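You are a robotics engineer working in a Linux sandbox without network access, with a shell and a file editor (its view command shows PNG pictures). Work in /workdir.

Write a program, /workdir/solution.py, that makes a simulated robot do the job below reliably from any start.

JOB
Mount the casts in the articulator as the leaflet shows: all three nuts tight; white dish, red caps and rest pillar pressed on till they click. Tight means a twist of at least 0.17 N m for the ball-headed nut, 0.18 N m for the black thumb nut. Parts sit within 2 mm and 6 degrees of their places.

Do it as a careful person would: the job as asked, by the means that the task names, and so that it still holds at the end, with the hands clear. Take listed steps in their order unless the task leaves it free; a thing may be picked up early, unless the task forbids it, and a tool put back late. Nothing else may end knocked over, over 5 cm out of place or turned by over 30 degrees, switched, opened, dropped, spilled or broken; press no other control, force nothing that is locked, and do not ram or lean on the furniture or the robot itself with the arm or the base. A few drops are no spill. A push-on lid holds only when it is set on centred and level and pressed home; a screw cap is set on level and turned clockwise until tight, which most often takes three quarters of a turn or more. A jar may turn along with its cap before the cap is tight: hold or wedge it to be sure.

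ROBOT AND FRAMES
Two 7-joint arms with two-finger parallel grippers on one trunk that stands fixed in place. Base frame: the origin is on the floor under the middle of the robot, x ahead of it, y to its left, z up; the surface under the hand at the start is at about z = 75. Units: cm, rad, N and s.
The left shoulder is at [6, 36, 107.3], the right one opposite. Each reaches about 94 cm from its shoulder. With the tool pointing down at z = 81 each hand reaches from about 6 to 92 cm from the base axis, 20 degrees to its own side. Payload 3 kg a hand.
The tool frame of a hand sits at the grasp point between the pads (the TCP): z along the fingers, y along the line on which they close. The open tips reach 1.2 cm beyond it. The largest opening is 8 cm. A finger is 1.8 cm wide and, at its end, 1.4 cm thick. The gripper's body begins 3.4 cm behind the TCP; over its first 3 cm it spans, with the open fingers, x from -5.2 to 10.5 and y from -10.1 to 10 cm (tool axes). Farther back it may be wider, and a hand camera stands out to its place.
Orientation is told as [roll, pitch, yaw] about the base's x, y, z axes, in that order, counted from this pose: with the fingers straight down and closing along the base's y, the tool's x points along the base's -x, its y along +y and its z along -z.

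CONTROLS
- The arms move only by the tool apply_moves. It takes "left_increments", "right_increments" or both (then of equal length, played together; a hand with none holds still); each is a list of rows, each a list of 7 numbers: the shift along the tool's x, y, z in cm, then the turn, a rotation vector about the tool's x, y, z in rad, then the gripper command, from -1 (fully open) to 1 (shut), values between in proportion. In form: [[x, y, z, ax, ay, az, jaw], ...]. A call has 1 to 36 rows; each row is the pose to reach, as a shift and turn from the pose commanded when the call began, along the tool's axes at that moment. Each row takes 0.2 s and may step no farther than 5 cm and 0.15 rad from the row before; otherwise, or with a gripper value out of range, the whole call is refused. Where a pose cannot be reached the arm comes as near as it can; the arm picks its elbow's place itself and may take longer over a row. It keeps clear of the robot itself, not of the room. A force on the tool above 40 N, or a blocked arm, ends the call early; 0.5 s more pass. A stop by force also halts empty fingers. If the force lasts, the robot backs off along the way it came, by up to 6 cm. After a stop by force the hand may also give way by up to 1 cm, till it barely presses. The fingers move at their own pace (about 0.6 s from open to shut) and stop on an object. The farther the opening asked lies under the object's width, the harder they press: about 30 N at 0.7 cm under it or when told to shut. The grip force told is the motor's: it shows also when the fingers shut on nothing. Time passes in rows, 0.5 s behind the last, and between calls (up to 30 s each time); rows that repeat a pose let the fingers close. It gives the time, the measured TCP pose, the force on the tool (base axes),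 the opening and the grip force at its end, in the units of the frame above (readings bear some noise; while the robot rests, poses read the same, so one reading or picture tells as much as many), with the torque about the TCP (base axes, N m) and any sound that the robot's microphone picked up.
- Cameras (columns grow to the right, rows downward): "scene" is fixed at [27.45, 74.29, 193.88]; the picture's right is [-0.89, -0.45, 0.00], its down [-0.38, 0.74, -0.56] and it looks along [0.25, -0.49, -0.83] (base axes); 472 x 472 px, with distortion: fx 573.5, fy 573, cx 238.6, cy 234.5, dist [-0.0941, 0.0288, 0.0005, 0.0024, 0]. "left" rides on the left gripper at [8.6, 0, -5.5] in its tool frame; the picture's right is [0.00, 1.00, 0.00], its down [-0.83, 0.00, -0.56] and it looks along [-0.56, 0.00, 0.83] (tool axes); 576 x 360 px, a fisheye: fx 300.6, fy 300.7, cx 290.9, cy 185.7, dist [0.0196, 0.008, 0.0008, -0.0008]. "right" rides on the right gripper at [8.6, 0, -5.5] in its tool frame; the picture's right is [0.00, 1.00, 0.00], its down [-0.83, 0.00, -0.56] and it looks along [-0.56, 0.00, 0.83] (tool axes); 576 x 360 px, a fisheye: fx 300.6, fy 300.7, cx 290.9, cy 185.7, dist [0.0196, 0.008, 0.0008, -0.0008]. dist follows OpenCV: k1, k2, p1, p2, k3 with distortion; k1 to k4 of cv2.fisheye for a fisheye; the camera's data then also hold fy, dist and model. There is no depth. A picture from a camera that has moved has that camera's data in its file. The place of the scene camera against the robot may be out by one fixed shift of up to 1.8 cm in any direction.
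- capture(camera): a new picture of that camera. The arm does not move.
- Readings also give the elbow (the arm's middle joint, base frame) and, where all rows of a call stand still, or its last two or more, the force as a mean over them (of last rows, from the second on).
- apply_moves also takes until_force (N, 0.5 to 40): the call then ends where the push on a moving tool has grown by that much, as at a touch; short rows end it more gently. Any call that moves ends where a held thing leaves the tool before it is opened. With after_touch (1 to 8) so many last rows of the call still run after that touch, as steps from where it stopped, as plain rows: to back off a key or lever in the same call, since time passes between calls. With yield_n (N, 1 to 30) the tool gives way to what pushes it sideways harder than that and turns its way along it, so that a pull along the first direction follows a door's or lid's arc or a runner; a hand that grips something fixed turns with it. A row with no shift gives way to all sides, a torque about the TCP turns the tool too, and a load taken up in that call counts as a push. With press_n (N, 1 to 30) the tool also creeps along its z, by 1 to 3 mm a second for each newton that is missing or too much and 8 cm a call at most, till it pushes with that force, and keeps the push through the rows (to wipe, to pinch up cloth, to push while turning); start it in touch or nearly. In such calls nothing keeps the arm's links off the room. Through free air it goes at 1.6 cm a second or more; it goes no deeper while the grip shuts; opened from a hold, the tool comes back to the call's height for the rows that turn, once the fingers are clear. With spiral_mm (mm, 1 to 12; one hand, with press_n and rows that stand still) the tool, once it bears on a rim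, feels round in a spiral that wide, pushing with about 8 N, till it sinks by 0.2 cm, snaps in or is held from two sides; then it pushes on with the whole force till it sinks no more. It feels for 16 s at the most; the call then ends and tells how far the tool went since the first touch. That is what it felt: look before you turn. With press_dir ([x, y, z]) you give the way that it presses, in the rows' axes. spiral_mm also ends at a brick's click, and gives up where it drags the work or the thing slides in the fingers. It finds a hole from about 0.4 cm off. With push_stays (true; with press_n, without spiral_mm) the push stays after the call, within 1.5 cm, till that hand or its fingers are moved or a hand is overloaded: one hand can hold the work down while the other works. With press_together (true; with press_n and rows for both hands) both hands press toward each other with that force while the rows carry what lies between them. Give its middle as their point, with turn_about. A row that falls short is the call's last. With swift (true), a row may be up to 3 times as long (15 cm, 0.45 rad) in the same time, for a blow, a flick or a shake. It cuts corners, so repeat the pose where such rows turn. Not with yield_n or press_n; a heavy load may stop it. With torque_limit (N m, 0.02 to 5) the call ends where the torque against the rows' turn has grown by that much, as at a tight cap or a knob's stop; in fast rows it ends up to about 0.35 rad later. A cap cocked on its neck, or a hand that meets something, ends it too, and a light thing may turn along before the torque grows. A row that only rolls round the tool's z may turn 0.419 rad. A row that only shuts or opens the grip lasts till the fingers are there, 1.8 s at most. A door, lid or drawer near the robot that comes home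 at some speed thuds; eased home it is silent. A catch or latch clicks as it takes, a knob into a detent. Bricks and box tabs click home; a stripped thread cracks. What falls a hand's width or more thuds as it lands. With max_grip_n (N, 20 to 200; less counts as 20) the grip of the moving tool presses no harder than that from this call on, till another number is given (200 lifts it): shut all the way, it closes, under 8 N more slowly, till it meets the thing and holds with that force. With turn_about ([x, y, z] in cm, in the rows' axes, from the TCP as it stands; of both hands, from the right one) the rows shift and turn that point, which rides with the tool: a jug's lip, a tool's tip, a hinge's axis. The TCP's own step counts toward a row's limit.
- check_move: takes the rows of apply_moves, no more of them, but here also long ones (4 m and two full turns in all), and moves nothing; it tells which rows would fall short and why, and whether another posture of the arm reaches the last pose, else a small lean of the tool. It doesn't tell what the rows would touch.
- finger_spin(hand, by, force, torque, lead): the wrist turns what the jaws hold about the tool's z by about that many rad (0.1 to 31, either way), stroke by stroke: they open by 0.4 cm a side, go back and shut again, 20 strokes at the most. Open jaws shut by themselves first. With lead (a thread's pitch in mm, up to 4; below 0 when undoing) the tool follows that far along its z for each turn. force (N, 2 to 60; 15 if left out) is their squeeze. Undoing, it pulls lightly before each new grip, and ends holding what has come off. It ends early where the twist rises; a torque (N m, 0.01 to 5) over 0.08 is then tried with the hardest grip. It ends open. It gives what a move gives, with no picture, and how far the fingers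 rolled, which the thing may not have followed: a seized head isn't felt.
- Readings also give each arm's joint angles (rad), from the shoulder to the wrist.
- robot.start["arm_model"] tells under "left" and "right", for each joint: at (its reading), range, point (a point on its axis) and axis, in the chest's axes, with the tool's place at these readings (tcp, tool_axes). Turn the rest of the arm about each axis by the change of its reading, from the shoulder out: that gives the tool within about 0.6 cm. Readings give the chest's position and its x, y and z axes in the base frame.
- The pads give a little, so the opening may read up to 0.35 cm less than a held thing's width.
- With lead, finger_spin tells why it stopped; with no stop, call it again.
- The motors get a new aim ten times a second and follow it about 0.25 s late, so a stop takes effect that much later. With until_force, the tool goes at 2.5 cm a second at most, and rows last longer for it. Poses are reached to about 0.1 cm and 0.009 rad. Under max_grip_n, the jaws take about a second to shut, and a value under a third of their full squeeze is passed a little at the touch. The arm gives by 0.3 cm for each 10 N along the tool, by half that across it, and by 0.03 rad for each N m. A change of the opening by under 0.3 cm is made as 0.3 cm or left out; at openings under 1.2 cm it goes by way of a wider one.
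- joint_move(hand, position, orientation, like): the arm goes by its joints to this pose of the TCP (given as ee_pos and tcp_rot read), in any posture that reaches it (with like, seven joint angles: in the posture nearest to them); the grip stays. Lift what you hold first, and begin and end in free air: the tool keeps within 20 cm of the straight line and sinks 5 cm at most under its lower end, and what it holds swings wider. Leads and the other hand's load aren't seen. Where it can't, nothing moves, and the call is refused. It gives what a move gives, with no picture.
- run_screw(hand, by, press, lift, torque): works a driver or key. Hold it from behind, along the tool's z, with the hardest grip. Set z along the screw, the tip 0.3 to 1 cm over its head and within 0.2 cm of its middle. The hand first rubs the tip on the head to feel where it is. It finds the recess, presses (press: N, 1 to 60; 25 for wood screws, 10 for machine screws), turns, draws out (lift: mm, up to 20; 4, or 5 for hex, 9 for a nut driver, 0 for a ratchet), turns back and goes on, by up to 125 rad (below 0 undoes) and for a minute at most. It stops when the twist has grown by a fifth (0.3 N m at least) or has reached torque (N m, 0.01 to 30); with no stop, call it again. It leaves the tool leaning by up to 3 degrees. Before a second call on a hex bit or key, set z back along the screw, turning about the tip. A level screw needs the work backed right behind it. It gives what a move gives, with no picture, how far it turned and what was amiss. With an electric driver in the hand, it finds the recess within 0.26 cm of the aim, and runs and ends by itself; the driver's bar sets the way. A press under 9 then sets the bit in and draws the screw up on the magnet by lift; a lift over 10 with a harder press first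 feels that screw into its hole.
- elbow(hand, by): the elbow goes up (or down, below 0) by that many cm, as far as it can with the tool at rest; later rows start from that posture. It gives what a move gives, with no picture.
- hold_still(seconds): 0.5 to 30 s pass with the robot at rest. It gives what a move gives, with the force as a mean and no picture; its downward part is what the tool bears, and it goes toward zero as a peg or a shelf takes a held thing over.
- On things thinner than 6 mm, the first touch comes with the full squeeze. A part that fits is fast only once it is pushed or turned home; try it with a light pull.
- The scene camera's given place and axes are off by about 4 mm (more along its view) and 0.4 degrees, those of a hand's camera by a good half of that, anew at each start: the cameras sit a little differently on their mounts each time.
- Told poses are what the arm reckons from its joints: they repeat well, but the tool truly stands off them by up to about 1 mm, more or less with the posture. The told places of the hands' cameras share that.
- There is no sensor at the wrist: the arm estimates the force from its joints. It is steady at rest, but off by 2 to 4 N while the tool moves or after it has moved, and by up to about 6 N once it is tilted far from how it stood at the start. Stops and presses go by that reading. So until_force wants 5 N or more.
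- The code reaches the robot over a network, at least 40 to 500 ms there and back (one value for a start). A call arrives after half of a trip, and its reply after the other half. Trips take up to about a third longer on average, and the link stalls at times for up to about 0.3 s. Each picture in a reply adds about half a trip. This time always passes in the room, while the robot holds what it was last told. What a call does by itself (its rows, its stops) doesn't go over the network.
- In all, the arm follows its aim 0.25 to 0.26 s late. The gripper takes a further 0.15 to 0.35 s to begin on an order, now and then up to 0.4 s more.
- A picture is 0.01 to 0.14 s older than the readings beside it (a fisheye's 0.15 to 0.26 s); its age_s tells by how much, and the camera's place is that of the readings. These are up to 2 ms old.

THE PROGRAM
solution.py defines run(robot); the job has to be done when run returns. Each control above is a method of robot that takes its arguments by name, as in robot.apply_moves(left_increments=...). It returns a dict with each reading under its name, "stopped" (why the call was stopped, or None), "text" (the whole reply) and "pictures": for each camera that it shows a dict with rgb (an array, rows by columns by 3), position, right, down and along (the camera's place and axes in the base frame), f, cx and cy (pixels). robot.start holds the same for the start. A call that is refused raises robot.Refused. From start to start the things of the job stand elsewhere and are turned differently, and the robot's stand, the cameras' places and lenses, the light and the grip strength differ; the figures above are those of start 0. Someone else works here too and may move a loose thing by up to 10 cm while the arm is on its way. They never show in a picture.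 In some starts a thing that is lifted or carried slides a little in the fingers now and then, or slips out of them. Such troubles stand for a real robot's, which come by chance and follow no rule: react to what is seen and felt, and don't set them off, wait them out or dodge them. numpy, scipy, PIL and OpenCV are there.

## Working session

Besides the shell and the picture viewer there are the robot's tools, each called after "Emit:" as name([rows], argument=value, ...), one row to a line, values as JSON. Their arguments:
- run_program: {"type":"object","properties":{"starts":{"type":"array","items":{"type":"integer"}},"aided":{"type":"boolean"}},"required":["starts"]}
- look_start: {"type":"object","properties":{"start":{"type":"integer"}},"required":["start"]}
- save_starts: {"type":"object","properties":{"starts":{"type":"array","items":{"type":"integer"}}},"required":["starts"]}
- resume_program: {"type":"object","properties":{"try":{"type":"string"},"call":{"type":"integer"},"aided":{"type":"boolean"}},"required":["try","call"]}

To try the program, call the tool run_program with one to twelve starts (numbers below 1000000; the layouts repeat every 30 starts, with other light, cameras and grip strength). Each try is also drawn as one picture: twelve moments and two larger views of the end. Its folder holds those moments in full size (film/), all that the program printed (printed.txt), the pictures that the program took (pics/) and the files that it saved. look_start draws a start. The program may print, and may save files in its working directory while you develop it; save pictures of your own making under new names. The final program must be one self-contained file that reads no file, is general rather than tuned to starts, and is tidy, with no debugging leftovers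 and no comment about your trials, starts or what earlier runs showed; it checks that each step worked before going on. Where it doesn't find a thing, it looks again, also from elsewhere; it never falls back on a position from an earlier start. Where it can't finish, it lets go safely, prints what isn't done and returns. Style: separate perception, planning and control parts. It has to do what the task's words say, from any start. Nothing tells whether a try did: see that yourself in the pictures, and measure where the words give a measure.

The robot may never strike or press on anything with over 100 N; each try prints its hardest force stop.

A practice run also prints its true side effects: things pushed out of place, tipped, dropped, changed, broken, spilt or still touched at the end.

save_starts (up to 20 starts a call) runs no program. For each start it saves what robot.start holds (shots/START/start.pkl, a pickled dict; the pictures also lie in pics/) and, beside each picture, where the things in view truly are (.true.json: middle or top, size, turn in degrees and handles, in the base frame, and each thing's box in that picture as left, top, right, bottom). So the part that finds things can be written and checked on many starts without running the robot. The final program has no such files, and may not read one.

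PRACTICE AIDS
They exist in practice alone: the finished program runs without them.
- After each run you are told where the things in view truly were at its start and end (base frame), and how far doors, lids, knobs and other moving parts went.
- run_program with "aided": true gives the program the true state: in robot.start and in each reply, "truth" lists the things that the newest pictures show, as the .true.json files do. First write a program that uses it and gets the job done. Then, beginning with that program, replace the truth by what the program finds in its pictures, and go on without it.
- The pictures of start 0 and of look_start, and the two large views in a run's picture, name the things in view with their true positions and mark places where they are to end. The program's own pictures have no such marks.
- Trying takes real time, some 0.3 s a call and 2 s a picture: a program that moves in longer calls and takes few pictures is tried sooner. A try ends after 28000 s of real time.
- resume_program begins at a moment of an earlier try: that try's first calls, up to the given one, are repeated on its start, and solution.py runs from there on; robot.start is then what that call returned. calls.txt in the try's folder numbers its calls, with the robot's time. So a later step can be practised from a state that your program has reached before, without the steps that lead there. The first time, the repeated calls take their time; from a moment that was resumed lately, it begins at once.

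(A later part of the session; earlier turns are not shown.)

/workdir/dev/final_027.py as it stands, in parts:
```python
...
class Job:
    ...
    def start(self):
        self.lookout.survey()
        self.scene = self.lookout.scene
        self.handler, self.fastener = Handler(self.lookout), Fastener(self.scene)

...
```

```bash
cd /workdir; cmp solution.py dev/final_027.py && cat > solution.py <<'E'
import pickle
def run(robot):
    print(robot.start['text'])
    pickle.dump(robot.start, open('probe_start.pkl', 'wb'))
    for camera in ('scene', 'right', 'left'):
        robot.capture(camera=camera)
E
sed -n 1,400p src/55_plan.py
```

```text
# =============================================================================
# Planning: grasps, and the moves that bring a part to its place
# =============================================================================

HOLDER = Shape().body(rectangle(1.1, 1.1), 0, 2.8)
RELEASE_SPARE = 0.9         # how far the fingers open to let go
PRESS_GIVE = 0.25           # how far a part may slide up between the pads while it is pressed home
FIRST_TURN = 3.5            # rad by which a nut is turned before it is let go for the first time
EASY = 7.0                  # a way that costs more is worth a stop on the table


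def obstacles_of(scene, without=None):
    clouds = [(apply(part.pose, part.kind.shape.skin), 0.4 if part in scene.loose else 0.08) for part in scene.others(without)]
    return Obstacles(scene.desk, clouds + [(apply(pose, HOLDER.skin), 0.1) for pose in scene.holders])


@dataclass
class Grasps:
    """Many grasps of one kind of part: the tool's poses in the part's axes, how they come about, how poor each hold is."""
    tools: np.ndarray
    widths: np.ndarray
    pitches: np.ndarray
    bearings: np.ndarray
    costs: np.ndarray


PAD_POINTS = ((0, 0.3), (0, 0.6), (0, 0.8), (0, 0.92), (0.3, 0.7), (-0.3, 0.7), (0.5, 0.92), (-0.5, 0.92))
PITCHES = np.arange(-24, 24) * 7.5 * DEG
YAWS = np.arange(24) * 15 * DEG


@lru_cache(None)
def grasps_of(grips):
    rows = []
    for rank, grip in enumerate(grips):
        for pitch, (x, z) in itertools.product(PITCHES, PAD_POINTS):
            tool = tool_pose([0, 0, 0], np.pi / 2, pitch) @ pose_at([-x, 0, -z])
            for bearing in grip.bearings or YAWS:
                axes, cost = about_z(bearing) @ about_y(grip.rise), 0.5 * rank + z + 4 * abs(x)
                rows.append((pose_at(grip.point, axes) @ tool, grip.width, pitch, bearing, cost))
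    return Grasps(*map(np.array, zip(*rows)))


def fits_in_hand(kind, grasp, width):
    """Whether the hand touches the part with its pads alone."""
    fingers, rest, points, _ = hand_model(round(width + 0.5, 1))
    local = apply(inverse(grasp), kind.shape.skin)
    return (fingers.distance(local).min() > 0 and rest.distance(local).min() > 0.3
            and kind.shape.solids.distance(apply(grasp, points)).min() > 0.1)


def effort(arm, tools):
    """How much each tool pose is to be avoided, for its slant and for the arm's sake."""
    roll, lean = np.arcsin(np.abs(tools[..., 2, 1]).clip(0, 1)), np.arccos((-tools[..., 2, 2]).clip(-1, 1))
    corners = np.array([[0, 0, 1.2], [10.6, 0, -4.9], [-5.2, 0, -4.3], [0, 10.1, -3.5], [0, -10.1, -3.5]])
    heights = tools[..., 2, :3] @ corners.T + tools[..., 2, 3, None]
    heights[..., 0] -= 0.9 * np.abs(tools[..., 2, 0])
    cost = (lean / (25 * DEG)) ** 2 + (roll / (8 * DEG)) ** 2 + arm.kinematics.strain(tools)
    return np.where((lean < 56 * DEG) & (heights.min(-1) > TABLE_Z), cost, np.inf)


def equivalents(kind, pose):
    """All the poses in which the part looks and fits the same."""
    yaws = np.arange(kind.symmetry) * 2 * np.pi / kind.symmetry if kind.symmetry else YAWS
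    return np.array([pose @ pose_at([0, 0, 0], about_z(yaw)) for yaw in yaws])


@lru_cache(None)
def outcomes(kind, bearing):
    """For each tilt at which the part may be let go: the tilt at which it comes to rest, and the risk on the way."""
    ends, count = kind.settling(bearing), len(TILTS)
    risks = np.full(count, np.inf)
    for k, end in enumerate(ends):
        fall = abs(wrap(TILTS[k] - TILTS[end]))
        doubt = int(max(3, 0.6 * fall / TILT_STEP))
        if end >= 0 and fall < 40 * DEG and ends[k - doubt] == ends[(k + doubt) % count] == end:
            risks[k] = (fall / (8 * DEG)) ** 2
    return wrap(TILTS[ends]), risks


def free_spots(scene, part):
    """Plain, level places with room for the part and a hand, and how much each is to be avoided."""
    desk, size = scene.desk, min(part.kind.shape.radius, 7.5)
    spots = np.stack(np.meshgrid(np.arange(desk.front, desk.front + 45, 1.5), np.arange(desk.right + 14, desk.left, 1.5)), -1)
    spots = spots[(desk.room(spots) > size + 4) & (np.abs(desk.inside_mats(spots)) > size + 1.2)]
    things = [apply(other.pose, other.kind.shape.skin[::3]) for other in scene.others(part)]
    things += [apply(pose, HOLDER.corners) for pose in scene.holders]
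    gap = KDTree(np.vstack(things)[:, :2]).query(spots)[0] - size
    plain = KDTree(np.vstack([desk.rough, *desk.rails])).query(spots)[0] - size
    away = KDTree(apply(scene.site, LOWER.shape.skin)[:, :2]).query(spots)[0] - size
    costs = (0.6 * np.maximum(6 - gap, 0) + 3 * np.maximum(1.5 - plain, 0) + 0.6 * np.maximum(11 - away, 0)
             + 0.03 * np.linalg.norm(spots - part.middle[:2], axis=1) + 0.03 * away
             + 3 * np.maximum(2.5 - gap, 0) + 3 * np.maximum(5 - away, 0))
    usable = (gap > 0.8) & (away > 2.8)
    return spots[usable], costs[usable]


@dataclass
class Move:
    """One arm takes a part by a grasp and brings it to a target."""
    arm: object
    grasp: np.ndarray           # the tool's pose in the part's axes
    width: float
    opening: float              # with which the fingers come down
    target: np.ndarray          # the part's pose when it is let go
    settled: np.ndarray = None  # its pose after that, if this is only a stop on the way


class Planner:
    """Chooses how to move one part: straight to its place if a grasp allows that, else to where one will."""

    def __init__(self, arms, scene, part, shunned=(), grips=None):
        self.arms, self.scene, self.part, self.kind, self.shunned = arms, scene, part, part.kind, shunned
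        self.grasps = grasps_of(grips or part.kind.grips)
        self.obstacles = obstacles_of(scene, without=part)
        self.known = {}

    def pick_costs(self, arm):
        tools = self.part.pose @ self.grasps.tools
        costs = self.grasps.costs + effort(arm, tools) + 0.3 * arm.parked + 2.0 * arm.balks
        for name, axes in self.shunned:
            costs += 4.0 * (name == arm.name) * (np.abs(np.einsum('nij,ij->nj', tools[:, :3, :3], axes)).min(1) > 0.95)
        return costs

    def feasible(self, arm, tool, opening):
        key = (arm.name, round(opening, 1), tool[:3].round(2).tobytes())
            self.known[key] = self.obstacles.admit_descent(tool, opening) and self.obstacles.admit_arm(arm.kinematics, tool)

    def pick_opening(self, arm, number):
        """The widest opening with which this grasp can be taken, or None."""
        key = (arm.name, number)
            grasp, width = self.grasps.tools[number], self.grasps.widths[number]
            openings, tool = [min(8.0, width + spare) for spare in (1.8, 1.2, 0.7)], self.part.pose @ grasp
            good = self.feasible(arm, tool, openings[-1]) and fits_in_hand(self.kind, grasp, width)
            self.known[key] = next(o for o in openings if self.feasible(arm, tool, o)) if good else None

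    def move_for(self, arm, number, target, settled=None):
        grasp, width, opening = self.grasps.tools[number], self.grasps.widths[number], self.pick_opening(arm, number)
        if opening and self.feasible(arm, target @ grasp, min(8.0, width + RELEASE_SPARE)):
            return Move(arm, grasp, width, opening, target, settled)
        return None

    def cheapest_first(self, costs, limit=np.inf):
        """Goes through the arms' tables of costs together, and yields an arm and a place in its table."""
        table = np.array(costs)
        for flat in np.argsort(table, axis=None)[:(table < limit).sum()]:
            k, *index = np.unravel_index(flat, table.shape)
            yield self.arms[k], *index

    def can_pick(self):
        options = self.cheapest_first([self.pick_costs(arm) for arm in self.arms], EASY)
        return any(self.pick_opening(arm, number) for arm, number in options)

    def direct(self, place, screwed=False, limit=np.inf):
        """The easiest move straight to the place. A part that is screwed is held along its axis."""
        goals, costs = equivalents(self.kind, place), []
        numbers = np.flatnonzero(self.grasps.tools[:, 2, 2] < (-0.999 if screwed else -0.55))
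        tools = goals[:, None] @ self.grasps.tools[numbers]
        for arm in self.arms:
            if screwed:
                low, high = arm.kinematics.limits[6]
                twist = arm.kinematics.estimate(tools)[1] - arm.side * FIRST_TURN / 2
                turned = 4 * np.maximum(np.abs(twist - (low + high) / 2) - 0.6, 0)
            else:
                turned = 0.8 * (1 + tools[..., :3, 0] @ self.scene.frame.pose[:3, 1])
            costs.append(self.pick_costs(arm)[numbers] + 2 * effort(arm, tools) + turned)
        moves = (self.move_for(arm, numbers[k], goals[goal]) for arm, goal, k in self.cheapest_first(costs, limit))
        return next(filter(None, moves), None)

    def elsewhere(self, pose):
        """A planner for the part as it would lie at this pose."""
        rest = replace(self.scene, loose=[other for other in self.scene.loose if other is not self.part])
        return Planner(self.arms, rest, Part(self.kind, steadied(self.kind, pose)))

    def stopovers(self, tilt_limit=np.inf, limit=np.inf, breadth=12):
        """Moves to free spots on which the part comes to rest tilted by less than the limit; easy and upright ones first.

        For each grasp, `breadth` spots and turns are tried.
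        """
        grasps, kind = self.grasps, self.kind
        pitches = PITCHES[np.abs(PITCHES) < 56 * DEG]
        tilts = np.round((pitches[:, None] - grasps.pitches) / TILT_STEP).astype(int) % len(TILTS)
        rests, risks = np.zeros(tilts.shape), np.zeros(tilts.shape)
        for bearing in np.unique(grasps.bearings):
            same = grasps.bearings == bearing
            rests[:, same], risks[:, same] = (table[tilts[:, same]] for table in outcomes(kind, bearing))
        tipped = np.abs(rests)
        shared = (pitches[:, None] / (25 * DEG)) ** 2 + risks + np.where(tipped < 0.1, 0, 4 + 7 * tipped)
        shared[tipped >= tilt_limit] = np.inf
        spots, tried = free_spots(self.scene, self.part), set()
        for arm, row, number in self.cheapest_first([self.pick_costs(arm) + shared for arm in self.arms], limit):
            sort = (arm.name, row, tilts[row, number], grasps.costs[number])
            if sort not in tried and self.pick_opening(arm, number):
                tried.add(sort)
                released, settled = (kind.laid(tilt, grasps.bearings[number])
                                     for tilt in (TILTS[tilts[row, number]], rests[row, number]))
                landings = itertools.islice(self.landings(arm, number, released, settled, *spots), breadth)
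                yield from filter(None, (self.move_for(arm, number, spot @ released, spot @ settled) for spot in landings))

    def leads_on(self, move, place):
        """Whether the part is upright after this stop, or an easy move turns it further or takes it to the place."""
        after, tilt = self.elsewhere(move.settled), tilt_of(move.settled)
        if self.kind.stands:
            return tilt < 0.1 or any(after.stopovers(tilt - 0.3, 2.5 + 7 * tilt))
        return place is None or after.direct(place)

    def stopover(self, place=None, anywhere=True):
        """The easiest move to a free spot from which the work on the part can go on, else to any spot; or None."""
        candidates = itertools.chain(itertools.islice(self.stopovers(), 36), itertools.islice(self.stopovers(breadth=240), 240))
        promising = (move for move in candidates if self.leads_on(move, place))
        others = itertools.chain(self.stopovers(), self.tows()) if anywhere else ()
        return next(itertools.chain(promising, self.stopovers(tilt_of(self.part.pose) - 0.3), others), None)

    def tows(self):
        """Moves to free spots by a makeshift grip, which leave the part lying as it does."""
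        planner = Planner(self.arms, self.scene, self.part, self.shunned, self.kind.makeshift)
        lowest = apply(self.part.pose, self.kind.shape.corners)[:, 2].min()
        lying, spots = shifted(self.part.pose, -np.append(self.part.middle[:2], lowest)), free_spots(self.scene, self.part)
        for arm, number in planner.cheapest_first([planner.pick_costs(arm) for arm in self.arms]):
            if planner.pick_opening(arm, number):
                landings = itertools.islice(planner.landings(arm, number, lying, lying, *spots), 12)
                yield from filter(None, (planner.move_for(arm, number, spot @ lying, spot @ lying) for spot in landings))

    def landings(self, arm, number, released, settled, spots, spot_costs):
        """Spots and turns for setting the part down with this grasp, the best first."""
        grasp, yaws, best = self.grasps.tools[number], YAWS[::2], []
        costs = spot_costs + 2 * effort(arm, np.reshape([tool_pose([x, y, MAT_Z + 2]) for x, y in spots], (-1, 4, 4)))
        for k in np.argsort(costs)[:np.isfinite(costs).sum()]:
            if len(best) < 20 and np.linalg.norm(spots[best] - spots[k], axis=1).min(initial=np.inf) > 0.3 * len(best):
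                best.append(k)
        if not best:
            return
        poses = np.array([pose_at([*spot, self.scene.desk.level(spot)], about_z(yaw)) for spot in spots[best] for yaw in yaws])
        tools = poses @ released @ grasp
        twisting = arm.kinematics.estimate(tools)[1] - arm.kinematics.estimate(self.part.pose @ grasp)[1]
        costs = np.repeat(costs[best], len(yaws)) + effort(arm, tools) + 0.2 * np.abs(twisting)
        if self.kind.symmetry == 1:
            costs += 1 - (poses @ settled)[:, :3, 1] @ self.scene.site[:3, 1]
        if abs(settled[2, 2]) < 0.9:
            x, y, _ = apply(settled, self.kind.grips[0].point)
            righting = poses @ tool_pose([x, y, 2.0], np.arctan2(settled[1, 2], settled[0, 2]), 45 * DEG)
            opening = min(8.0, self.grasps.widths[number] + 1.2)
            costs += effort(arm, righting) + [6.0 * (not self.obstacles.admit(tool, opening, 0.2)) for tool in righting]
        underside = apply(settled, self.kind.shape.skin[::3]) + 0.2 * UP
        for pose in poses[np.argsort(costs)[:np.isfinite(costs).sum()]]:
            if self.scene.desk.furniture.distance(apply(pose, underside)).min() > 0:
                yield pose

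    def toward(self, place, screwed, stops):
        """The next move toward the place, after so many stops on the way; or None."""
        if self.part.in_holder or (stops and not self.kind.stands):
            limit = np.inf
        else:
            limit = EASY * (1 + 0.3 * stops if self.kind.stands else 2.2)
        return self.direct(place, screwed, limit) or self.stopover(place, anywhere=not stops) or self.direct(place, screwed)


@dataclass
class Shove:
    """One arm's shut fingertips come down behind a part and push it along the desk."""
    arm: object
    start: np.ndarray
    end: np.ndarray


def shove_for(arms, scene, part):
    """The easiest push that takes a part which the hands can't get round to where they can; or None."""
    shape, desk = part.kind.shape, scene.desk
    others, everything = obstacles_of(scene, without=part), obstacles_of(scene)
    centre, pitches, options = apply(part.pose, shape.centroid), np.radians([0, 20, -20, 40, -40]), []
    for bearing in YAWS:
        way = about_z(bearing)[:, 0]
        free = list(itertools.takewhile(lambda s: others.admit_part(shape, shifted(part.pose, s * way + 0.3 * UP), 0.0)
                                        and desk.room(centre + s * way) > shape.radius, range(1, 11)))
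        for length, arm, yaw, pitch in itertools.product(free[3::3], arms, bearing + YAWS[::6], pitches):
            tool = tool_pose([*centre[:2], desk.level(centre) + FINGERTIP + 0.3 + 0.6 * abs(pitch)], yaw, pitch)
            cost = effort(arm, np.array([shifted(tool, -3 * way), shifted(tool, length * way)])).sum() + 0.15 * length
            options += [(cost, arm, tool, bearing, length)] * int(np.isfinite(cost))

    @lru_cache(None)
    def helps(bearing, length):
        return Planner(arms, scene, part).elsewhere(shifted(part.pose, length * about_z(bearing)[:, 0])).can_pick()
    for _, arm, tool, bearing, length in sorted(options, key=lambda option: option[0]):
        way = about_z(bearing)[:, 0]
        behind = (shifted(tool, -s * way) for s in np.arange(1.2, shape.radius + 2.6, 0.25))
        start = next((pose for pose in behind if everything.admit(pose, 0.0)), None)
        if start is not None and everything.admit_descent(start, 0.0):
            path = [shifted(start, s * way) for s in range(length + 2)]
            if (all(others.admit(pose, 0.0) for pose in path) and others.admit_arm(arm.kinematics, start)
                    and helps(bearing, length)):
                return Shove(arm, start, shifted(start, (length + 0.6) * way))
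    return None


def part_that_blocks(arms, scene, part, plan):
    """A loose part without which the plan for this part would succeed, or None. One in a holder is the last choice."""
    def distance(other):
        return np.linalg.norm(other.middle - [part.middle, scene.frame.middle], axis=1).min() - other.kind.shape.radius
    for other in sorted(sorted(scene.loose, key=distance)[:7], key=lambda other: other.in_holder):
        without = replace(scene, loose=[each for each in scene.loose if each is not other])
        if other is not part and plan(Planner(arms, without, part)):
            return other
    return None


def crowding(parts, pose):
    """Those of the parts that lie too near to a lower frame at this pose."""
    outline = Solids([body * [1, 1, 100] - 50 * UP for body in LOWER.shape.bodies[:2]])
    return [part for part in parts if outline.distance(apply(inverse(pose) @ part.pose, part.kind.shape.corners)).min() < 2.6]


def choose_site(arms, scene):
    """Where the lower frame should stand for both arms to work on it: where it is, if that will do."""
    desk, now = scene.desk, scene.frame.pose
    xs, ys = np.arange(desk.front + 10, max(now[0, 3], 50), 1.0), np.arange(-16, 17, 1.0)
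    yaws = {yaw_of(now), -np.pi / 2} if abs(wrap(yaw_of(now) + np.pi / 2)) < 0.6 else {-np.pi / 2}
    sites = [now] + [pose_at([x, y, TABLE_Z], about_z(yaw)) for x, y, yaw in itertools.product(xs, ys, yaws)]
    probes = [pose_at(place, about_z(np.pi / 2) @ DOWN)
              for place in ((-HINGE_X, HINGE_Y, 12), (HINGE_X, HINGE_Y, 12), (0, NOSE_Y, 4))]
    costs = sum(arm.kinematics.strain(np.array(sites) @ probe) for arm in arms for probe in probes)
    costs = costs + [0.1 * gap_between(site, now)[0] + 2.0 * (site is not now) for site in sites]
    best = (np.inf, now)
    for k in np.argsort(costs)[:np.isfinite(costs).sum()]:
        if costs[k] >= best[0]:
            break
        outline = apply(sites[k], LOWER.shape.corners[:24])
        if sites[k] is now or (desk.inside_mats(outline).max() < -1.2 and desk.room(outline).min() > 2.5):
            best = min(best, (costs[k] + 1.5 * len(crowding(scene.loose, sites[k])), sites[k]), key=lambda option: option[0])
    return best[1]


def part_in_the_way(arms, scene):
    """A loose part that lies on the frame's site, or so near that the growing articulator would shut it in; or None."""
    crowded = crowding(scene.loose, scene.site)
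    if scene.site is not scene.frame.pose:
        crowded += crowding(scene.loose, scene.frame.pose)
    for part in scene.loose:
        if part not in crowded and np.linalg.norm(part.middle - scene.site[:3, 3]) < 20:
            last = max(k for k, step in enumerate(LEAFLET) if step.kind is part.kind)
            built = [Part(step.kind, pose_at(step.place)) for step in LEAFLET[:last]]
            if not Planner(arms, Scene(scene.desk, Part(LOWER, scene.site), [part], built), part).can_pick():
                crowded.append(part)
    return min((part for part in crowded if not part.in_holder), key=lambda part: -part.kind.shape.radius, default=None)


def sight_lines(arm, point, distance):
    """Tool poses from which the hand's camera sees the point from this distance, and the slant of each sight."""
    poses, slants = [], []
    for yaw, pitch, slant in itertools.product(YAWS, np.array([-30, -15, 0, 15, 30, 45]) * DEG, (-0.2, 0.0, 0.15)):
        tool = tool_pose([0, 0, 0], yaw, pitch)
        poses.append(shifted(tool, point - apply(tool @ arm.mount, distance * np.array([0, np.sin(slant), np.cos(slant)]))))
        slants.append(slant)
    return np.array(poses), np.array(slants)


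def viewpoints(arm, scene, part, last, farther=0.0):
    """Two tool poses that show the part from different sides; the second one is turned much like `last`."""
    shape = part.kind.shape
    point = apply(part.pose, [0, 0, shape.corners[:, 2].max() - 2.5]) if part.in_holder else part.middle
    poses, slants = sight_lines(arm, point, 12.5 + farther + (2.0 if part.in_holder else shape.radius))
    sights = unit((poses @ arm.mount)[:, :3, 3] - point)
    base = 0.6 * effort(arm, poses) + 3 * np.abs(slants) + 30 * (sights[:, 2] - 0.83) ** 2
    twists = arm.kinematics.estimate(poses)[1]
    obstacles, chosen = obstacles_of(scene), []
    screens = [(other.kind.shape.solids, inverse(other.pose))
               for other in scene.others(part) if np.linalg.norm(other.middle - point) < 22]
    probes = apply(part.pose, shape.filling[:20])
    for _ in range(2):
        costs = base + 1.5 * np.abs(twists - arm.kinematics.estimate(poses[chosen[-1]] if chosen else last)[1])
        for k in chosen:
            costs = costs + 15 * np.maximum(0.62 - np.linalg.norm(sights - sights[k], axis=1), 0)
        best = (np.inf, None)
        for k in np.argsort(costs)[:np.isfinite(costs).sum()]:
            if costs[k] >= best[0]:
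                break
            if obstacles.admit(poses[k], 8.0, 0.8) and obstacles.admit_arm(arm.kinematics, poses[k]):
                eye = (poses[k] @ arm.mount)[:3, 3]
                hidden = sum(solids.hide(apply(inward, probes), apply(inward, eye)).mean() for solids, inward in screens)
                best = min(best, (costs[k] + 10 * hidden, k))
        if best[1] is not None:
            chosen.append(best[1])
    return [poses[k] for k in chosen[::-1]]
```

Emit:
resume_program(try="027_start160", call=462)

```text
start 160: the program ran to its end; ended at 1398 s after 3 calls; force stops 1, the hardest at 40 N; side effects: jaws cap is still touched; jaws top is still touched; picture: runs/028_start160/film.png
truly, at the start (base frame, cm): lower articulator frame middle [65.7, 9.4, 76.5], turned -80.0 degrees; square post middle [72.3, 46.9, 80.2], turned -89.0 degrees; square post middle [72.4, 40.4, 80.2], turned -89.0 degrees; cross brace middle [72.5, 32.4, 77.0], turned -89.0 degrees; blue mounting plate middle [86.4, 41.7, 75.8], turned 97.0 degrees; yellow mounted cast middle [62.7, 37.8, 77.6], turned -89.0 degrees; red wax bite middle [65.3, 49.4, 76.3], turned -39.0 degrees; blue mounted cast middle [43.3, 43.7, 77.6], turned -149.0 degrees; orange mounting plate middle [52.4, 26.0, 77.2], turned 106.0 degrees; upper articulator frame middle [67.2, -10.7, 77.3], turned -46.0 degrees; incisal pin middle [72.5, -30.5, 82.1], turned -90.0 degrees; ball-headed nut middle [71.9, -23.9, 77.2], turned 24.0 degrees; ball-headed nut middle [45.9, -13.2, 77.2], turned -136.0 degrees; black thumb nut middle [63.9, -34.0, 76.4], turned 161.0 degrees; white incisal dish middle [49.2, -39.1, 75.7], turned 55.0 degrees; red joint cap middle [69.0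, -42.4, 75.7], turned -145.0 degrees
truly, at the end (base frame, cm): lower articulator frame middle [58.0, 5.9, 76.5], turned -80.0 degrees; square post middle [64.6, 2.5, 81.0], turned -84.0 degrees; square post middle [63.0, 11.5, 81.0], turned -84.0 degrees; cross brace middle [63.9, 7.0, 84.0], turned -79.0 degrees; blue mounting plate middle [58.3, 6.0, 77.4], turned -168.0 degrees; yellow mounted cast middle [58.1, 6.0, 79.4], turned -78.0 degrees; red wax bite middle [57.9, 6.0, 81.4], turned -78.0 degrees; blue mounted cast middle [58.1, 6.1, 83.7], turned -78.0 degrees; orange mounting plate middle [58.3, 6.2, 86.7], turned -168.0 degrees; upper articulator frame middle [58.1, 6.1, 87.2], turned -81.0 degrees; incisal pin middle [52.2, 5.1, 84.1], turned -103.0 degrees; ball-headed nut middle [63.0, 11.5, 85.8], turned 111.0 degrees; black thumb nut middle [58.3, 6.2, 87.9], turned -161.0 degrees; white incisal dish middle [52.2, 4.8, 77.3], turned 56.0 degrees; red joint cap middle [69.0, -42.4, 75.7], turned -145.0 degrees; red joint cap middle [51.3, -10.7, 82.0], turned 4.0 degrees
t: 1395.8
left_ee_pos: [61.99, 42.03, 119.95]
left_tcp_rot: [-0.002, 0.25, 0.0]
left_force: [-0.3, 1.5, -0.6]
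left_moment: [0.03, -0.04, 0.14]
left_gripper_width: 8.0
left_finger_force: 0.1
left_joint angles: [0.314, 0.208, -0.471, 1.459, 0.056, 1.745, -0.159]
left_elbow: [20.18, 35.4, 136.71]
right_ee_pos: [50.68, -9.75, 82.66]
right_tcp_rot: [-0.033, 0.897, 2.07]
right_force: [-4.3, -1.7, 5.6]
right_moment: [0.72, -0.15, 0.4]
right_gripper_width: 2.18
right_finger_force: 27.5
right_joint angles: [0.915, 0.51, -0.15, 2.135, -0.969, 1.042, -0.567]
right_elbow: [20.71, -18.9, 130.88]
right joints allow a turn about the tool's z of: [3.84, -3.142]
chest position: [-0.01, -0.01, 107.29]
chest axes: [[1.0, 0.0, 0.0001], [0.0, 1.0, 0.0], [-0.0001, 0.0, 1.0]]
stops so far: 1, the hardest at 40 N
stopped in row 20 (right hand): the force on the tool passed its limit at 40 N (the readings are from after the stop); the commanded pose is now the measured one
```

```bash
cd /workdir; cp dev/final_027.py solution.py; ls -d runs/028*; cat runs/028*/printed.txt; ls runs/028*/pics | tail
```

```text
runs/028_start160
t: 1395.8
left_ee_pos: [61.99, 42.03, 119.95]
left_tcp_rot: [-0.002, 0.25, 0.0]
left_force: [-0.3, 1.5, -0.6]
left_moment: [0.03, -0.04, 0.14]
left_gripper_width: 8.0
left_finger_force: 0.1
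left_joint angles: [0.314, 0.208, -0.471, 1.459, 0.056, 1.745, -0.159]
left_elbow: [20.18, 35.4, 136.71]
right_ee_pos: [50.68, -9.75, 82.66]
right_tcp_rot: [-0.033, 0.897, 2.07]
right_force: [-4.3, -1.7, 5.6]
right_moment: [0.72, -0.15, 0.4]
right_gripper_width: 2.18
right_finger_force: 27.5
right_joint angles: [0.915, 0.51, -0.15, 2.135, -0.969, 1.042, -0.567]
right_elbow: [20.71, -18.9, 130.88]
right joints allow a turn about the tool's z of: [3.84, -3.142]
chest position: [-0.01, -0.01, 107.29]
chest axes: [[1.0, 0.0, 0.0001], [0.0, 1.0, 0.0], [-0.0001, 0.0, 1.0]]
stops so far: 1, the hardest at 40 N
stopped in row 20 (right hand): the force on the tool passed its limit at 40 N (the readings are from after the stop); the commanded pose is now the measured one
517_scene.json
517_scene.png
518_right.json
518_right.png
519_left.json
519_left.png
```

```bash
cd /workdir; python3 - <<'E'
import cv2,numpy as np
d='runs/028_start160/pics/'
s=cv2.imread(d+'517_scene.png'); r=cv2.imread(d+'518_right.png'); l=cv2.imread(d+'519_left.png')
s=cv2.resize(s[140:380,140:380],None,fx=3.75,fy=3.75,interpolation=cv2.INTER_CUBIC)
r=cv2.resize(r,(720,450));l=cv2.resize(l,(720,450))
cv2.imwrite('view/p160.png',np.hstack([s,np.vstack([r,l])]))
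E
cat src/50_kinematics.py; cat src/80_handler.py | sed -n 1,150p
```

```text
# =============================================================================
# Planning: what an arm reaches, and where its hand has room
# =============================================================================

class Kinematics:
    """An arm's joints, and the elbow-up posture in which it reaches a pose."""

    FLANGE, WRIST_OFFSET = 21.0, 8.8    # from the TCP back to the wrist's level, and from there aside to the wrist
    UPPER_ARM, FOREARM, WRIST_RADIUS = 32.7, 39.3, 5.0
    FOREARM_KINK = 0.21                 # between the line from elbow to wrist and the axis of the forearm's roll
    STRETCH = (22.5, 70.3)              # handy distances from shoulder to wrist
    FULL_STRETCH = 71.3

    def __init__(self, start, name):
        model = start['arm_model'][name]
        chest = pose_at(start['chest position'], np.array(start['chest axes']).T)
        self.side = 1 if name == 'left' else -1
        self.home = np.array(model['at'])
        self.limits = np.array(model['range'])
        self.pivots = apply(chest, model['point'])
        self.axes = unit(np.array(model['axis']) @ chest[:3, :3].T)
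        self.tool = chest @ pose_at(model['tcp'], Rotation.from_matrix(np.array(model['tool_axes']).T).as_matrix())
        self.shoulder = self.pivots[0]

    def forward(self, joints):
        """The tool's pose, and a point and the direction of each joint's axis."""
        spins = turn(self.axes * (joints - self.home)[:, None])
        axes, shift = np.eye(3), np.zeros(3)
        pivots, directions = np.empty((7, 3)), np.empty((7, 3))
        for k in range(7):
            pivots[k], directions[k] = axes @ self.pivots[k] + shift, axes @ self.axes[k]
            axes = axes @ spins[k]
            shift = pivots[k] - axes @ self.pivots[k]
        return pose_at(shift, axes) @ self.tool, pivots, directions

    def _wrist(self, tools):
        """About where the wrist is from the shoulder, the way from it to the tool's axis, and the way the arm reaches out."""
        along = tools[..., :3, 2]
        behind = tools[..., :3, 3] - self.FLANGE * along - self.shoulder
        outward = unit(behind * [1, 1, 0])
        forearm = outward - 0.4 * UP
        aside = unit(forearm - (forearm * along).sum(-1, keepdims=True) * along)
        return behind - self.WRIST_OFFSET * aside, aside, outward

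    def wrist_balls(self, tool):
        """The middles of balls that fill the wrist and the forearm's end, which bulges toward the robot's middle."""
        wrist, aside, outward = self._wrist(tool)
        ways = np.array([self.side * np.cross(tool[:3, 2], aside), unit(0.4 * UP - outward)])
        return self.shoulder + wrist + np.array([[-1, 0], [2, 0], [5, 0], [8.5, 0], [8.5, 6], [7, 12], [3, 18]]) @ ways

    def estimate(self, tools):
        """For many poses at once: about how far the arm stretches, how its last joint turns and how its wrist bends."""
        along, (wrist, aside, outward) = tools[..., :3, 2], self._wrist(tools)
        twist = self.side * np.arctan2(-(aside * tools[..., :3, 1]).sum(-1), -(aside * tools[..., :3, 0]).sum(-1))
        middle, stretch = self.limits[6].mean(), np.linalg.norm(wrist, axis=-1)
        cosine = (self.FOREARM ** 2 + stretch ** 2 - self.UPPER_ARM ** 2) / (2 * self.FOREARM * stretch)
        dip = np.arccos(cosine.clip(-1, 1)) - np.arcsin(wrist[..., 2] / stretch) + self.FOREARM_KINK
        return stretch, middle + wrap(twist - middle), np.arctan2(-along[..., 2], (along * outward).sum(-1)) - dip

    def strain(self, tools):
        """How awkward each pose is for the arm; infinite where it is out of reach. A straight wrist may flip over."""
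        stretch, twist, bend = self.estimate(tools)
        spare = np.minimum(twist - self.limits[6, 0], self.limits[6, 1] - twist)
        strain = ((np.maximum(stretch - 65, 0) / 3) ** 2 + 8 * np.maximum(stretch - self.STRETCH[1], 0)
                  + (np.maximum(28 - stretch, 0) / 4) ** 2 + (np.maximum(0.25 - bend, 0) / 0.18) ** 2
                  + np.maximum(0.8 - spare, 0))
        reached = ((stretch > self.STRETCH[0] - 3) & (stretch < self.FULL_STRETCH) & (spare > 0.15)
                   & (self.side * tools[..., 1, 3] > -21))
        return np.where(reached, strain, np.inf)

    def eased(self, pose, least_bend):
        """The pose, tipped where the wrist would be too straight, and shifted where the arm would be overstretched or cramped."""
        outward = unit((apply(pose, [0, 0, -self.FLANGE]) - self.shoulder) * [1, 1, 0])
        tip = max(least_bend - self.estimate(pose)[2], 0) * np.cross(UP, outward)
        pose = turned_about(pose, turn(0.7 * tip), pose[:3, 3])
        stretch = self.estimate(pose)[0]
        return shifted(pose, (np.clip(stretch, *self.STRETCH) - stretch) * outward)

    def _error(self, joints, pose):
        """How far the tool is from the pose, and how each joint moves it."""
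        tool, pivots, directions = self.forward(joints)
        error = np.concatenate([(pose[:3, 3] - tool[:3, 3]) / 40, turn_of(pose[:3, :3] @ tool[:3, :3].T)])
        return error, np.hstack([np.cross(directions, tool[:3, 3] - pivots) / 40, directions]).T

    def drift(self, joints, poses):
        """The joint angles through which the arm goes when it follows the poses: it moves its joints as little as it can."""
        path, last = [joints], self.forward(joints)[0]
        for pose in poses:
            distance, angle = gap_between(last, pose)
            count = int(max(distance / 3, angle / 0.15)) + 1
            for k in range(count):
                error, jacobian = self._error(path[-1], blend(last, pose, (k + 1) / count))
                path.append(path[-1] + jacobian.T @ np.linalg.solve(jacobian @ jacobian.T + 1e-4 * np.eye(6), error))
            last = pose

    def swing(self, joints, way, count):
        """Postures, a small step apart, in which the elbow swings round one way while the tool stays where it is."""
        pose, path, direction = self.forward(joints)[0], [joints], None
        for _ in range(count):
            error, jacobian = self._error(path[-1], pose)
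            free = np.linalg.svd(jacobian)[2][-1]
            direction = free * np.sign(way * free[2] if direction is None else free @ direction)
            path.append(path[-1] + 0.15 * direction + np.linalg.pinv(jacobian) @ error)
        return path[1:]

    def posture(self, pose):
        """Joint angles for the pose, well inside their ranges and with the elbow up, or None."""
        behind = apply(pose, [0, 0, -self.FLANGE]) - self.shoulder
        joints = np.array([-self.side * np.arctan2(behind[1], behind[0]), 0.4, 0.0, 2.0, 0.0, 0.7, self.estimate(pose)[1]])
        stiffness = np.diag([1e-4, 1e-4, 2e-2, 1e-4, 2e-3, 1e-4, 1e-4])
        for _ in range(40):
            error, jacobian = self._error(joints, pose)
            if np.linalg.norm(error) < 3e-3:
                return joints
            step = np.linalg.solve(jacobian.T @ jacobian + stiffness, jacobian.T @ error)
            joints += step * min(1.0, 0.6 / np.abs(step).max())
            joints = np.clip(joints, np.maximum(self.limits[:, 0] + 0.1, [-9, -9, -0.5, 0.7, -1.6, -9, -9]),
                             np.minimum(self.limits[:, 1] - [0.1, 0.1, 0.1, 0.03, 0.1, 0.1, 0.1], [9, 9, 0.5, 9, 1.6, 9, 9]))
        return None


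@lru_cache(64)
def hand_model(opening):
    """The fingers and the rest of the hand as solids, and points on both with the room that each needs."""
    def box(x, y, z):
        return np.array(list(itertools.product(x, y, z)))
    fingers = finger_bodies(opening)
    rest = [box((-2.3, 2.3), (-10.1, 10.1), (-3.5, -10)), box((-5.2, -2), (-1.8, 1.8), (-4.3, -8.2)),
            np.vstack([box((7.8, 10.6), (-2, 2), (-4.9, -8.5)), box((2, 3), (-2, 2), (-8, -11))]),
            np.vstack([at_height(circle(radius, sides=8), z) for radius, z in ((4.8, -10), (7.0, -15), (7.0, -28))])]
    points = np.vstack([body + share * (np.roll(body, 1, 0) - body) for body in fingers + rest for share in (0, 0.5)])
    return Solids(fingers), Solids(rest), points, np.where(points[:, 2] > -3.4, 0.125, 0.45)


class Obstacles:
    """The desk, and points on everything that stands on it, each with the room to be left round it."""

    def __init__(self, desk, clouds):
        self.desk = desk
        self.points = np.vstack([np.zeros((0, 3))] + [points for points, _ in clouds])
        self.slack = np.concatenate([[]] + [np.full(len(points), slack) for points, slack in clouds])

    def admit(self, tool, opening, margin=0.0, load=None):
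        """Whether the hand, and the shape that it holds at a pose in the tool's axes, touch nothing."""
        fingers, rest, points, room = hand_model(round(float(opening), 1))
        if (self.desk.furniture.distance(apply(tool, points)) - room).min() < margin:
            return False
        local = apply(inverse(tool), self.points)
        near = (np.abs(local[:, :2]).max(1) < 12.5 + margin) & (local[:, 2] < 2 + margin)
        low = near & (np.abs(local[:, 0]) < 2 + margin)
        high = near & (local[:, 2] < margin - 2)
        if low.any() and (fingers.distance(local[low]) - self.slack[low]).min() < margin:
            return False
        if high.any() and (rest.distance(local[high]) - self.slack[high]).min() < margin + 0.3:
            return False
        return load is None or self.admit_part(load[0], tool @ load[1], margin)

    def admit_part(self, shape, pose, margin):
        if self.desk.furniture.distance(apply(pose, shape.corners)).min() < margin:
            return False
        local = apply(inverse(pose), self.points)
        near = np.linalg.norm(local - shape.middle, axis=1) < shape.radius + margin + 1
        return not near.any() or (shape.solids.distance(local[near]) - self.slack[near]).min() > margin

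    def admit_descent(self, tool, opening):
        """Whether the hand can come down to the pose, and leave it upward."""
        return all(self.admit(raised(tool, lift), opening) for lift in (0, 1.3, 2.6, 4, 6))

    def admit_wrist(self, kinematics, tool):
        """Whether the wrist, which comes low behind a leaning hand, stays over the desk and all that stands on it.

        The more the arm is bent, the more the wrist's place depends on the elbow's.
        """
        balls = kinematics.wrist_balls(tool)
        underside = balls[:, 2].min() - kinematics.WRIST_RADIUS
        high = self.points[self.points[:, 2] > underside - 3.5]
        gap = np.linalg.norm(high[:, None] - balls, axis=2).min(initial=np.inf) - kinematics.WRIST_RADIUS
        return underside > MAT_Z + 1.2 and gap > np.interp(kinematics.estimate(tool)[0], (60, 69), (3.5, 1.2))

    def admit_arm(self, kinematics, tool):
        """Whether the arm reaches the pose with room for its wrist, and with its elbow clear of the wall."""
        joints = kinematics.posture(tool) if self.admit_wrist(kinematics, tool) else None
        return joints is not None and kinematics.forward(joints)[1][3:6, 1].min() > self.desk.right + 10

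    def off_wall(self, tool):
        """The pose, moved away from the wall where the hand would come too near to it."""
        lowest = apply(tool, hand_model(8.0)[2])[:, 1].min()
        return shifted(tool, [0, max(0.0, self.desk.right + 2.5 - lowest), 0])

    def trouble(self, kinematics, path):
        """How near a path of joint angles comes to the wall, the trunk and the joints' ends, and how askew it ends."""
        pivots = np.array([kinematics.forward(joints)[1] for joints in path])
        elbow, wrist = pivots[:, 3], pivots[:, 5]
        wall = np.maximum(self.desk.right + np.maximum(15.5 - elbow[:, 1], 10 - wrist[:, 1]), 0)
        trunk = np.maximum(26 - np.hypot(elbow[:, 0], elbow[:, 1]), 0)
        spare = np.minimum(path - kinematics.limits[:, 0], kinematics.limits[:, 1] - path)[:, [0, 1, 2, 4, 5, 6]].min(1)
        reach = unit(wrist[-1] - kinematics.shoulder)
        upper_arm = elbow[-1] - kinematics.shoulder
        askew = np.arctan2(upper_arm @ unit(np.cross(UP, reach)), upper_arm @ unit(UP - reach[2] * reach))
        return (2 * wall.max() + 0.5 * trunk.max() + 10 * max(0.2 - spare.min(), 0) + (askew / 0.4) ** 2
                + max(abs(path[-1, 2]) - 0.8, 0))


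def better_posture(kinematics, joints, poses, obstacles):
    """Postures through which the elbow should swing before the arm follows the poses; none if all is well."""
    best = (obstacles.trouble(kinematics, kinematics.drift(joints, poses)[1:]) - 1.2, [])
    for way in (-1, 1) if best[0] > 0 else ():
        swing = kinematics.swing(joints, way, 24)
        for k in range(1, len(swing), 2):
            path = np.vstack([swing[1:k + 1], kinematics.drift(swing[k], poses)])
            trouble = obstacles.trouble(kinematics, path) + 0.02 * k
            if trouble < best[0]:
                best = (trouble, swing[k::-4][::-1])
    return best[1]


def raised(tool, lift):
    """The tool moved upward within the plane of its pads."""
    return shifted(tool, lift * unit(UP - tool[2, 1] * tool[:3, 1]))


def sweep_to(kinematics, start, twist, goal):
    """Poses on the straight way from the start, with the last joint at `twist`, to the goal, turning as that joint can."""
    spin = yaw_of(goal[:3, :3] @ start[:3, :3].T)
    wanted = kinematics.side * (kinematics.estimate(goal)[1] - twist)
    spin += 2 * np.pi * np.round((wanted - spin) / (2 * np.pi))
    unspun = pose_at(goal[:3, 3], about_z(-spin) @ goal[:3, :3])
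    distance, lean = gap_between(start, unspun)
    shares = np.linspace(0, 1, int(max(distance / 2.5, (abs(spin) + lean) / 0.13)) + 2)
    return [pose_at(pose[:3, 3], about_z(share * spin) @ pose[:3, :3])
            for share, pose in zip(shares, (blend(start, unspun, share) for share in shares))]


def route(kinematics, start, twist, goal, obstacles, opening, load=None):
    """That way, led round the wall and over the obstacles; a load is carried lower than an empty hand."""
    poses = sweep_to(kinematics, start, twist, goal)
    least_bend = min(0.2, *kinematics.estimate(np.array([start, goal]))[2])
    poses[1:-1] = [obstacles.off_wall(kinematics.eased(pose, least_bend)) for pose in poses[1:-1]]

    def has_room(pose):
        return obstacles.admit(pose, opening, 0.7, load) and obstacles.admit_wrist(kinematics, pose)

    def lift_at(pose):
        inland = min(np.linalg.norm((pose - end)[:2, 3]) for end in (start, goal))
        depths = {0.0, min(inland // 1.5 * 0.75, 1.5 if load else 3.0)}
        return next((lift for lift in range(36) if all(has_room(shifted(pose, UP * (lift - depth))) for depth in depths)), 0)
    lifts = [lift_at(pose) for pose in poses]
    heights = ndimage.maximum_filter1d([pose[2, 3] + lift if lift else 0.0 for pose, lift in zip(poses, lifts)], 3)
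    heights = np.minimum(np.maximum.accumulate(heights), np.maximum.accumulate(heights[::-1])[::-1])
    return [shifted(pose, UP * max(0, z - pose[2, 3])) for pose, z in zip(poses, heights)] + [goal]


# =============================================================================
# Control: handling the parts
# =============================================================================

@dataclass
class Load:
    """A part in the fingers."""
    part: Part
    move: Move
    hold: np.ndarray        # its pose in the tool's axes
    origin: np.ndarray      # the tool's pose when it was taken

    @property
    def pose(self):
        return self.move.arm.pose @ self.hold

    @property
    def body(self):
        return self.part.kind.shape, self.hold

    @property
    def lost(self):
        arm = self.move.arm
        return arm.opening < max(self.move.width - 0.6, 0.15) or arm.grip_force < 5


@dataclass
class Fitting:
    """A part that has been put into the articulator, and is yet to be made fast and checked."""
    step: Step
    part: Part
    arm: Arm
    place: np.ndarray       # in the lower frame's axes
    yaw: float              # of the tool when the part met its seat
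    fast: bool = False      # whether it has clicked, or has been turned tight
    squared: bool = False   # whether the plate that the thumb nut holds has been set square


class Handler:
    """Picks parts up, sets them down and puts them into the articulator."""

    SEATED = 0.27           # how far over its place a part may stop and count as seated

    def __init__(self, lookout):
        self.lookout, self.scene, self.load = lookout, lookout.scene, None

    def pick(self, part, move, pictures):
        arm, kind = move.arm, part.kind
        clearance = apply(part.pose, kind.shape.corners)[:, 2].max() + 2.6 - (part.pose @ move.grasp)[2, 3]
        arm.aim_jaws(move.opening)
        arm.travel(raised(part.pose @ move.grasp, clearance), obstacles_of(self.scene))
        self.lookout.recheck(arm, part, pictures)
        tool = part.pose @ move.grasp
        arm.hover(raised(tool, clearance - 0.7))
        if arm.lower(tool, step=0.5, force=10) and gap_between(arm.pose, tool)[0] > 0.35:
            arm.go([raised(tool, clearance)])
            raise Setback(f'the fingers met something over the {kind.name}')
        arm.set_jaws(0.0, max_grip_n=kind.squeeze)
        if abs(arm.opening - move.width) > 0.45:
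            arm.set_jaws(move.opening)
            arm.go([raised(tool, clearance)])
            raise Setback(f'the fingers did not close right on the {kind.name}')
        hold = inverse(arm.pose) @ part.pose
        hold[1, 3] -= apply(hold, move.grasp[:3, 3])[1]
        self.load = Load(part, move, hold, arm.pose)
        arm.go([shifted(arm.pose, UP * (3.6 if part.in_holder else 1.5))], step=1.0)

    def shove(self, part, shove):
        arm = shove.arm
        self.lookout.park(but=arm)
        arm.aim_jaws(0.0)
        arm.travel(shifted(shove.start, 5 * UP), obstacles_of(self.scene))
        arm.hover(shifted(shove.start, 3.5 * UP))
        if not arm.lower(shove.start, step=0.5):
            arm.lower(shove.end, step=0.5)
            part.pose = shifted(part.pose, (arm.pose - shove.start)[:3, 3] * [1, 1, 0])
        arm.rise(5.0)

    def check_grip(self):
        if self.load.lost:
            raise Setback(f'the {self.load.part.kind.name} has slipped out of the fingers')

    def carry(self, tool):
        self.check_grip()
        self.load.move.arm.travel(tool, obstacles_of(self.scene, self.load.part), self.load.body)
        self.check_grip()

    def let_go(self):
        """Opens the fingers, and takes them up clear of the part."""
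        load, arm = self.load, self.load.move.arm
        load.part.pose = load.pose
        arm.set_jaws(min(8.0, load.move.width + RELEASE_SPARE))
        self.load = None
        arm.rise(apply(load.part.pose, load.part.kind.shape.corners)[:, 2].max() + 4.5 - arm.pose[2, 3])

    def set_down(self, tool, settled, sag=0.0):
        """Lowers the load, at this pose of the tool, till it stands. It may hang lower by the sag."""
        part, arm = self.load.part, self.load.move.arm
        self.carry(shifted(tool, UP * (sag + (3.8 if part.in_holder else 1.5))))
        arm.lower(shifted(tool, -0.8 * UP), step=0.3, force=7)
        self.let_go()
        part.pose = settled

    def put_back(self):
        """Takes the load back to where it lay. One that has slipped may have been caught again at its very end."""
        load, arm = self.load, self.load.move.arm
        settled, sag = load.origin @ load.hold, 0.0
        if load.lost:
            arm.set_jaws(0.0)
            load.move = replace(load.move, width=arm.opening)
            self.check_grip()
            sag = FINGERTIP - apply(load.hold, load.part.kind.shape.corners)[:, 2].min()
            load.hold = shifted(load.hold, sag * UP)
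        self.set_down(load.origin, settled, sag)

    def give_up_load(self):
        """Sets the load on whatever is under it, if it is still held. It is next looked for on the desk there."""
        load, arm, kind = self.load, self.load.move.arm, self.load.part.kind
        if not load.lost:
            arm.lower(shifted(arm.pose, (TABLE_Z - arm.pose[2, 3]) * UP), step=0.5)
        place = apply(load.pose, kind.shape.middle)
        load.part.pose = pose_at([*place[:2], self.scene.desk.level(place)]) @ kind.rests[-1 if kind.slender else 0]
        self.load = None
        arm.set_jaws(min(8.0, load.move.width + RELEASE_SPARE))
        arm.rise(3.0)

    def tool_for(self, step, turned, lift=0.0):
        """The tool's pose that holds the load this far over its place."""
        return shifted(self.scene.frame.pose @ self.scene.place_of(step) @ turned @ inverse(self.load.hold), UP * lift)

    def height_over(self, step):
        return apply(inverse(self.scene.frame.pose), self.load.pose[:3, 3])[2] - step.place[2]

    def sight(self, step, turned):
        """Brings the load over its place, and measures both the load and the place on the way down."""
        load, arm, frame, seen = self.load, self.load.move.arm, self.scene.frame, []
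        high = max(step.entry + 4, TABLE_Z + 11 - self.tool_for(step, turned)[2, 3])
        lifts, gripped = [high, step.entry + 0.9], load.hold
        for _ in range(5):
            lift = lifts.pop(0)
            if seen:
                arm.go([self.tool_for(step, turned, lift)], step=2.0, rest=1)
                self.check_grip()
            else:
                self.carry(self.tool_for(step, turned, lift))
            picture, before = arm.picture(), frame.pose
            fit = fit_held(step.kind, gripped, picture)
            if fit.score < 0.6 * FITTING or shows_hollow(step.kind, flipped(step.kind, fit.pose), [picture]):
```

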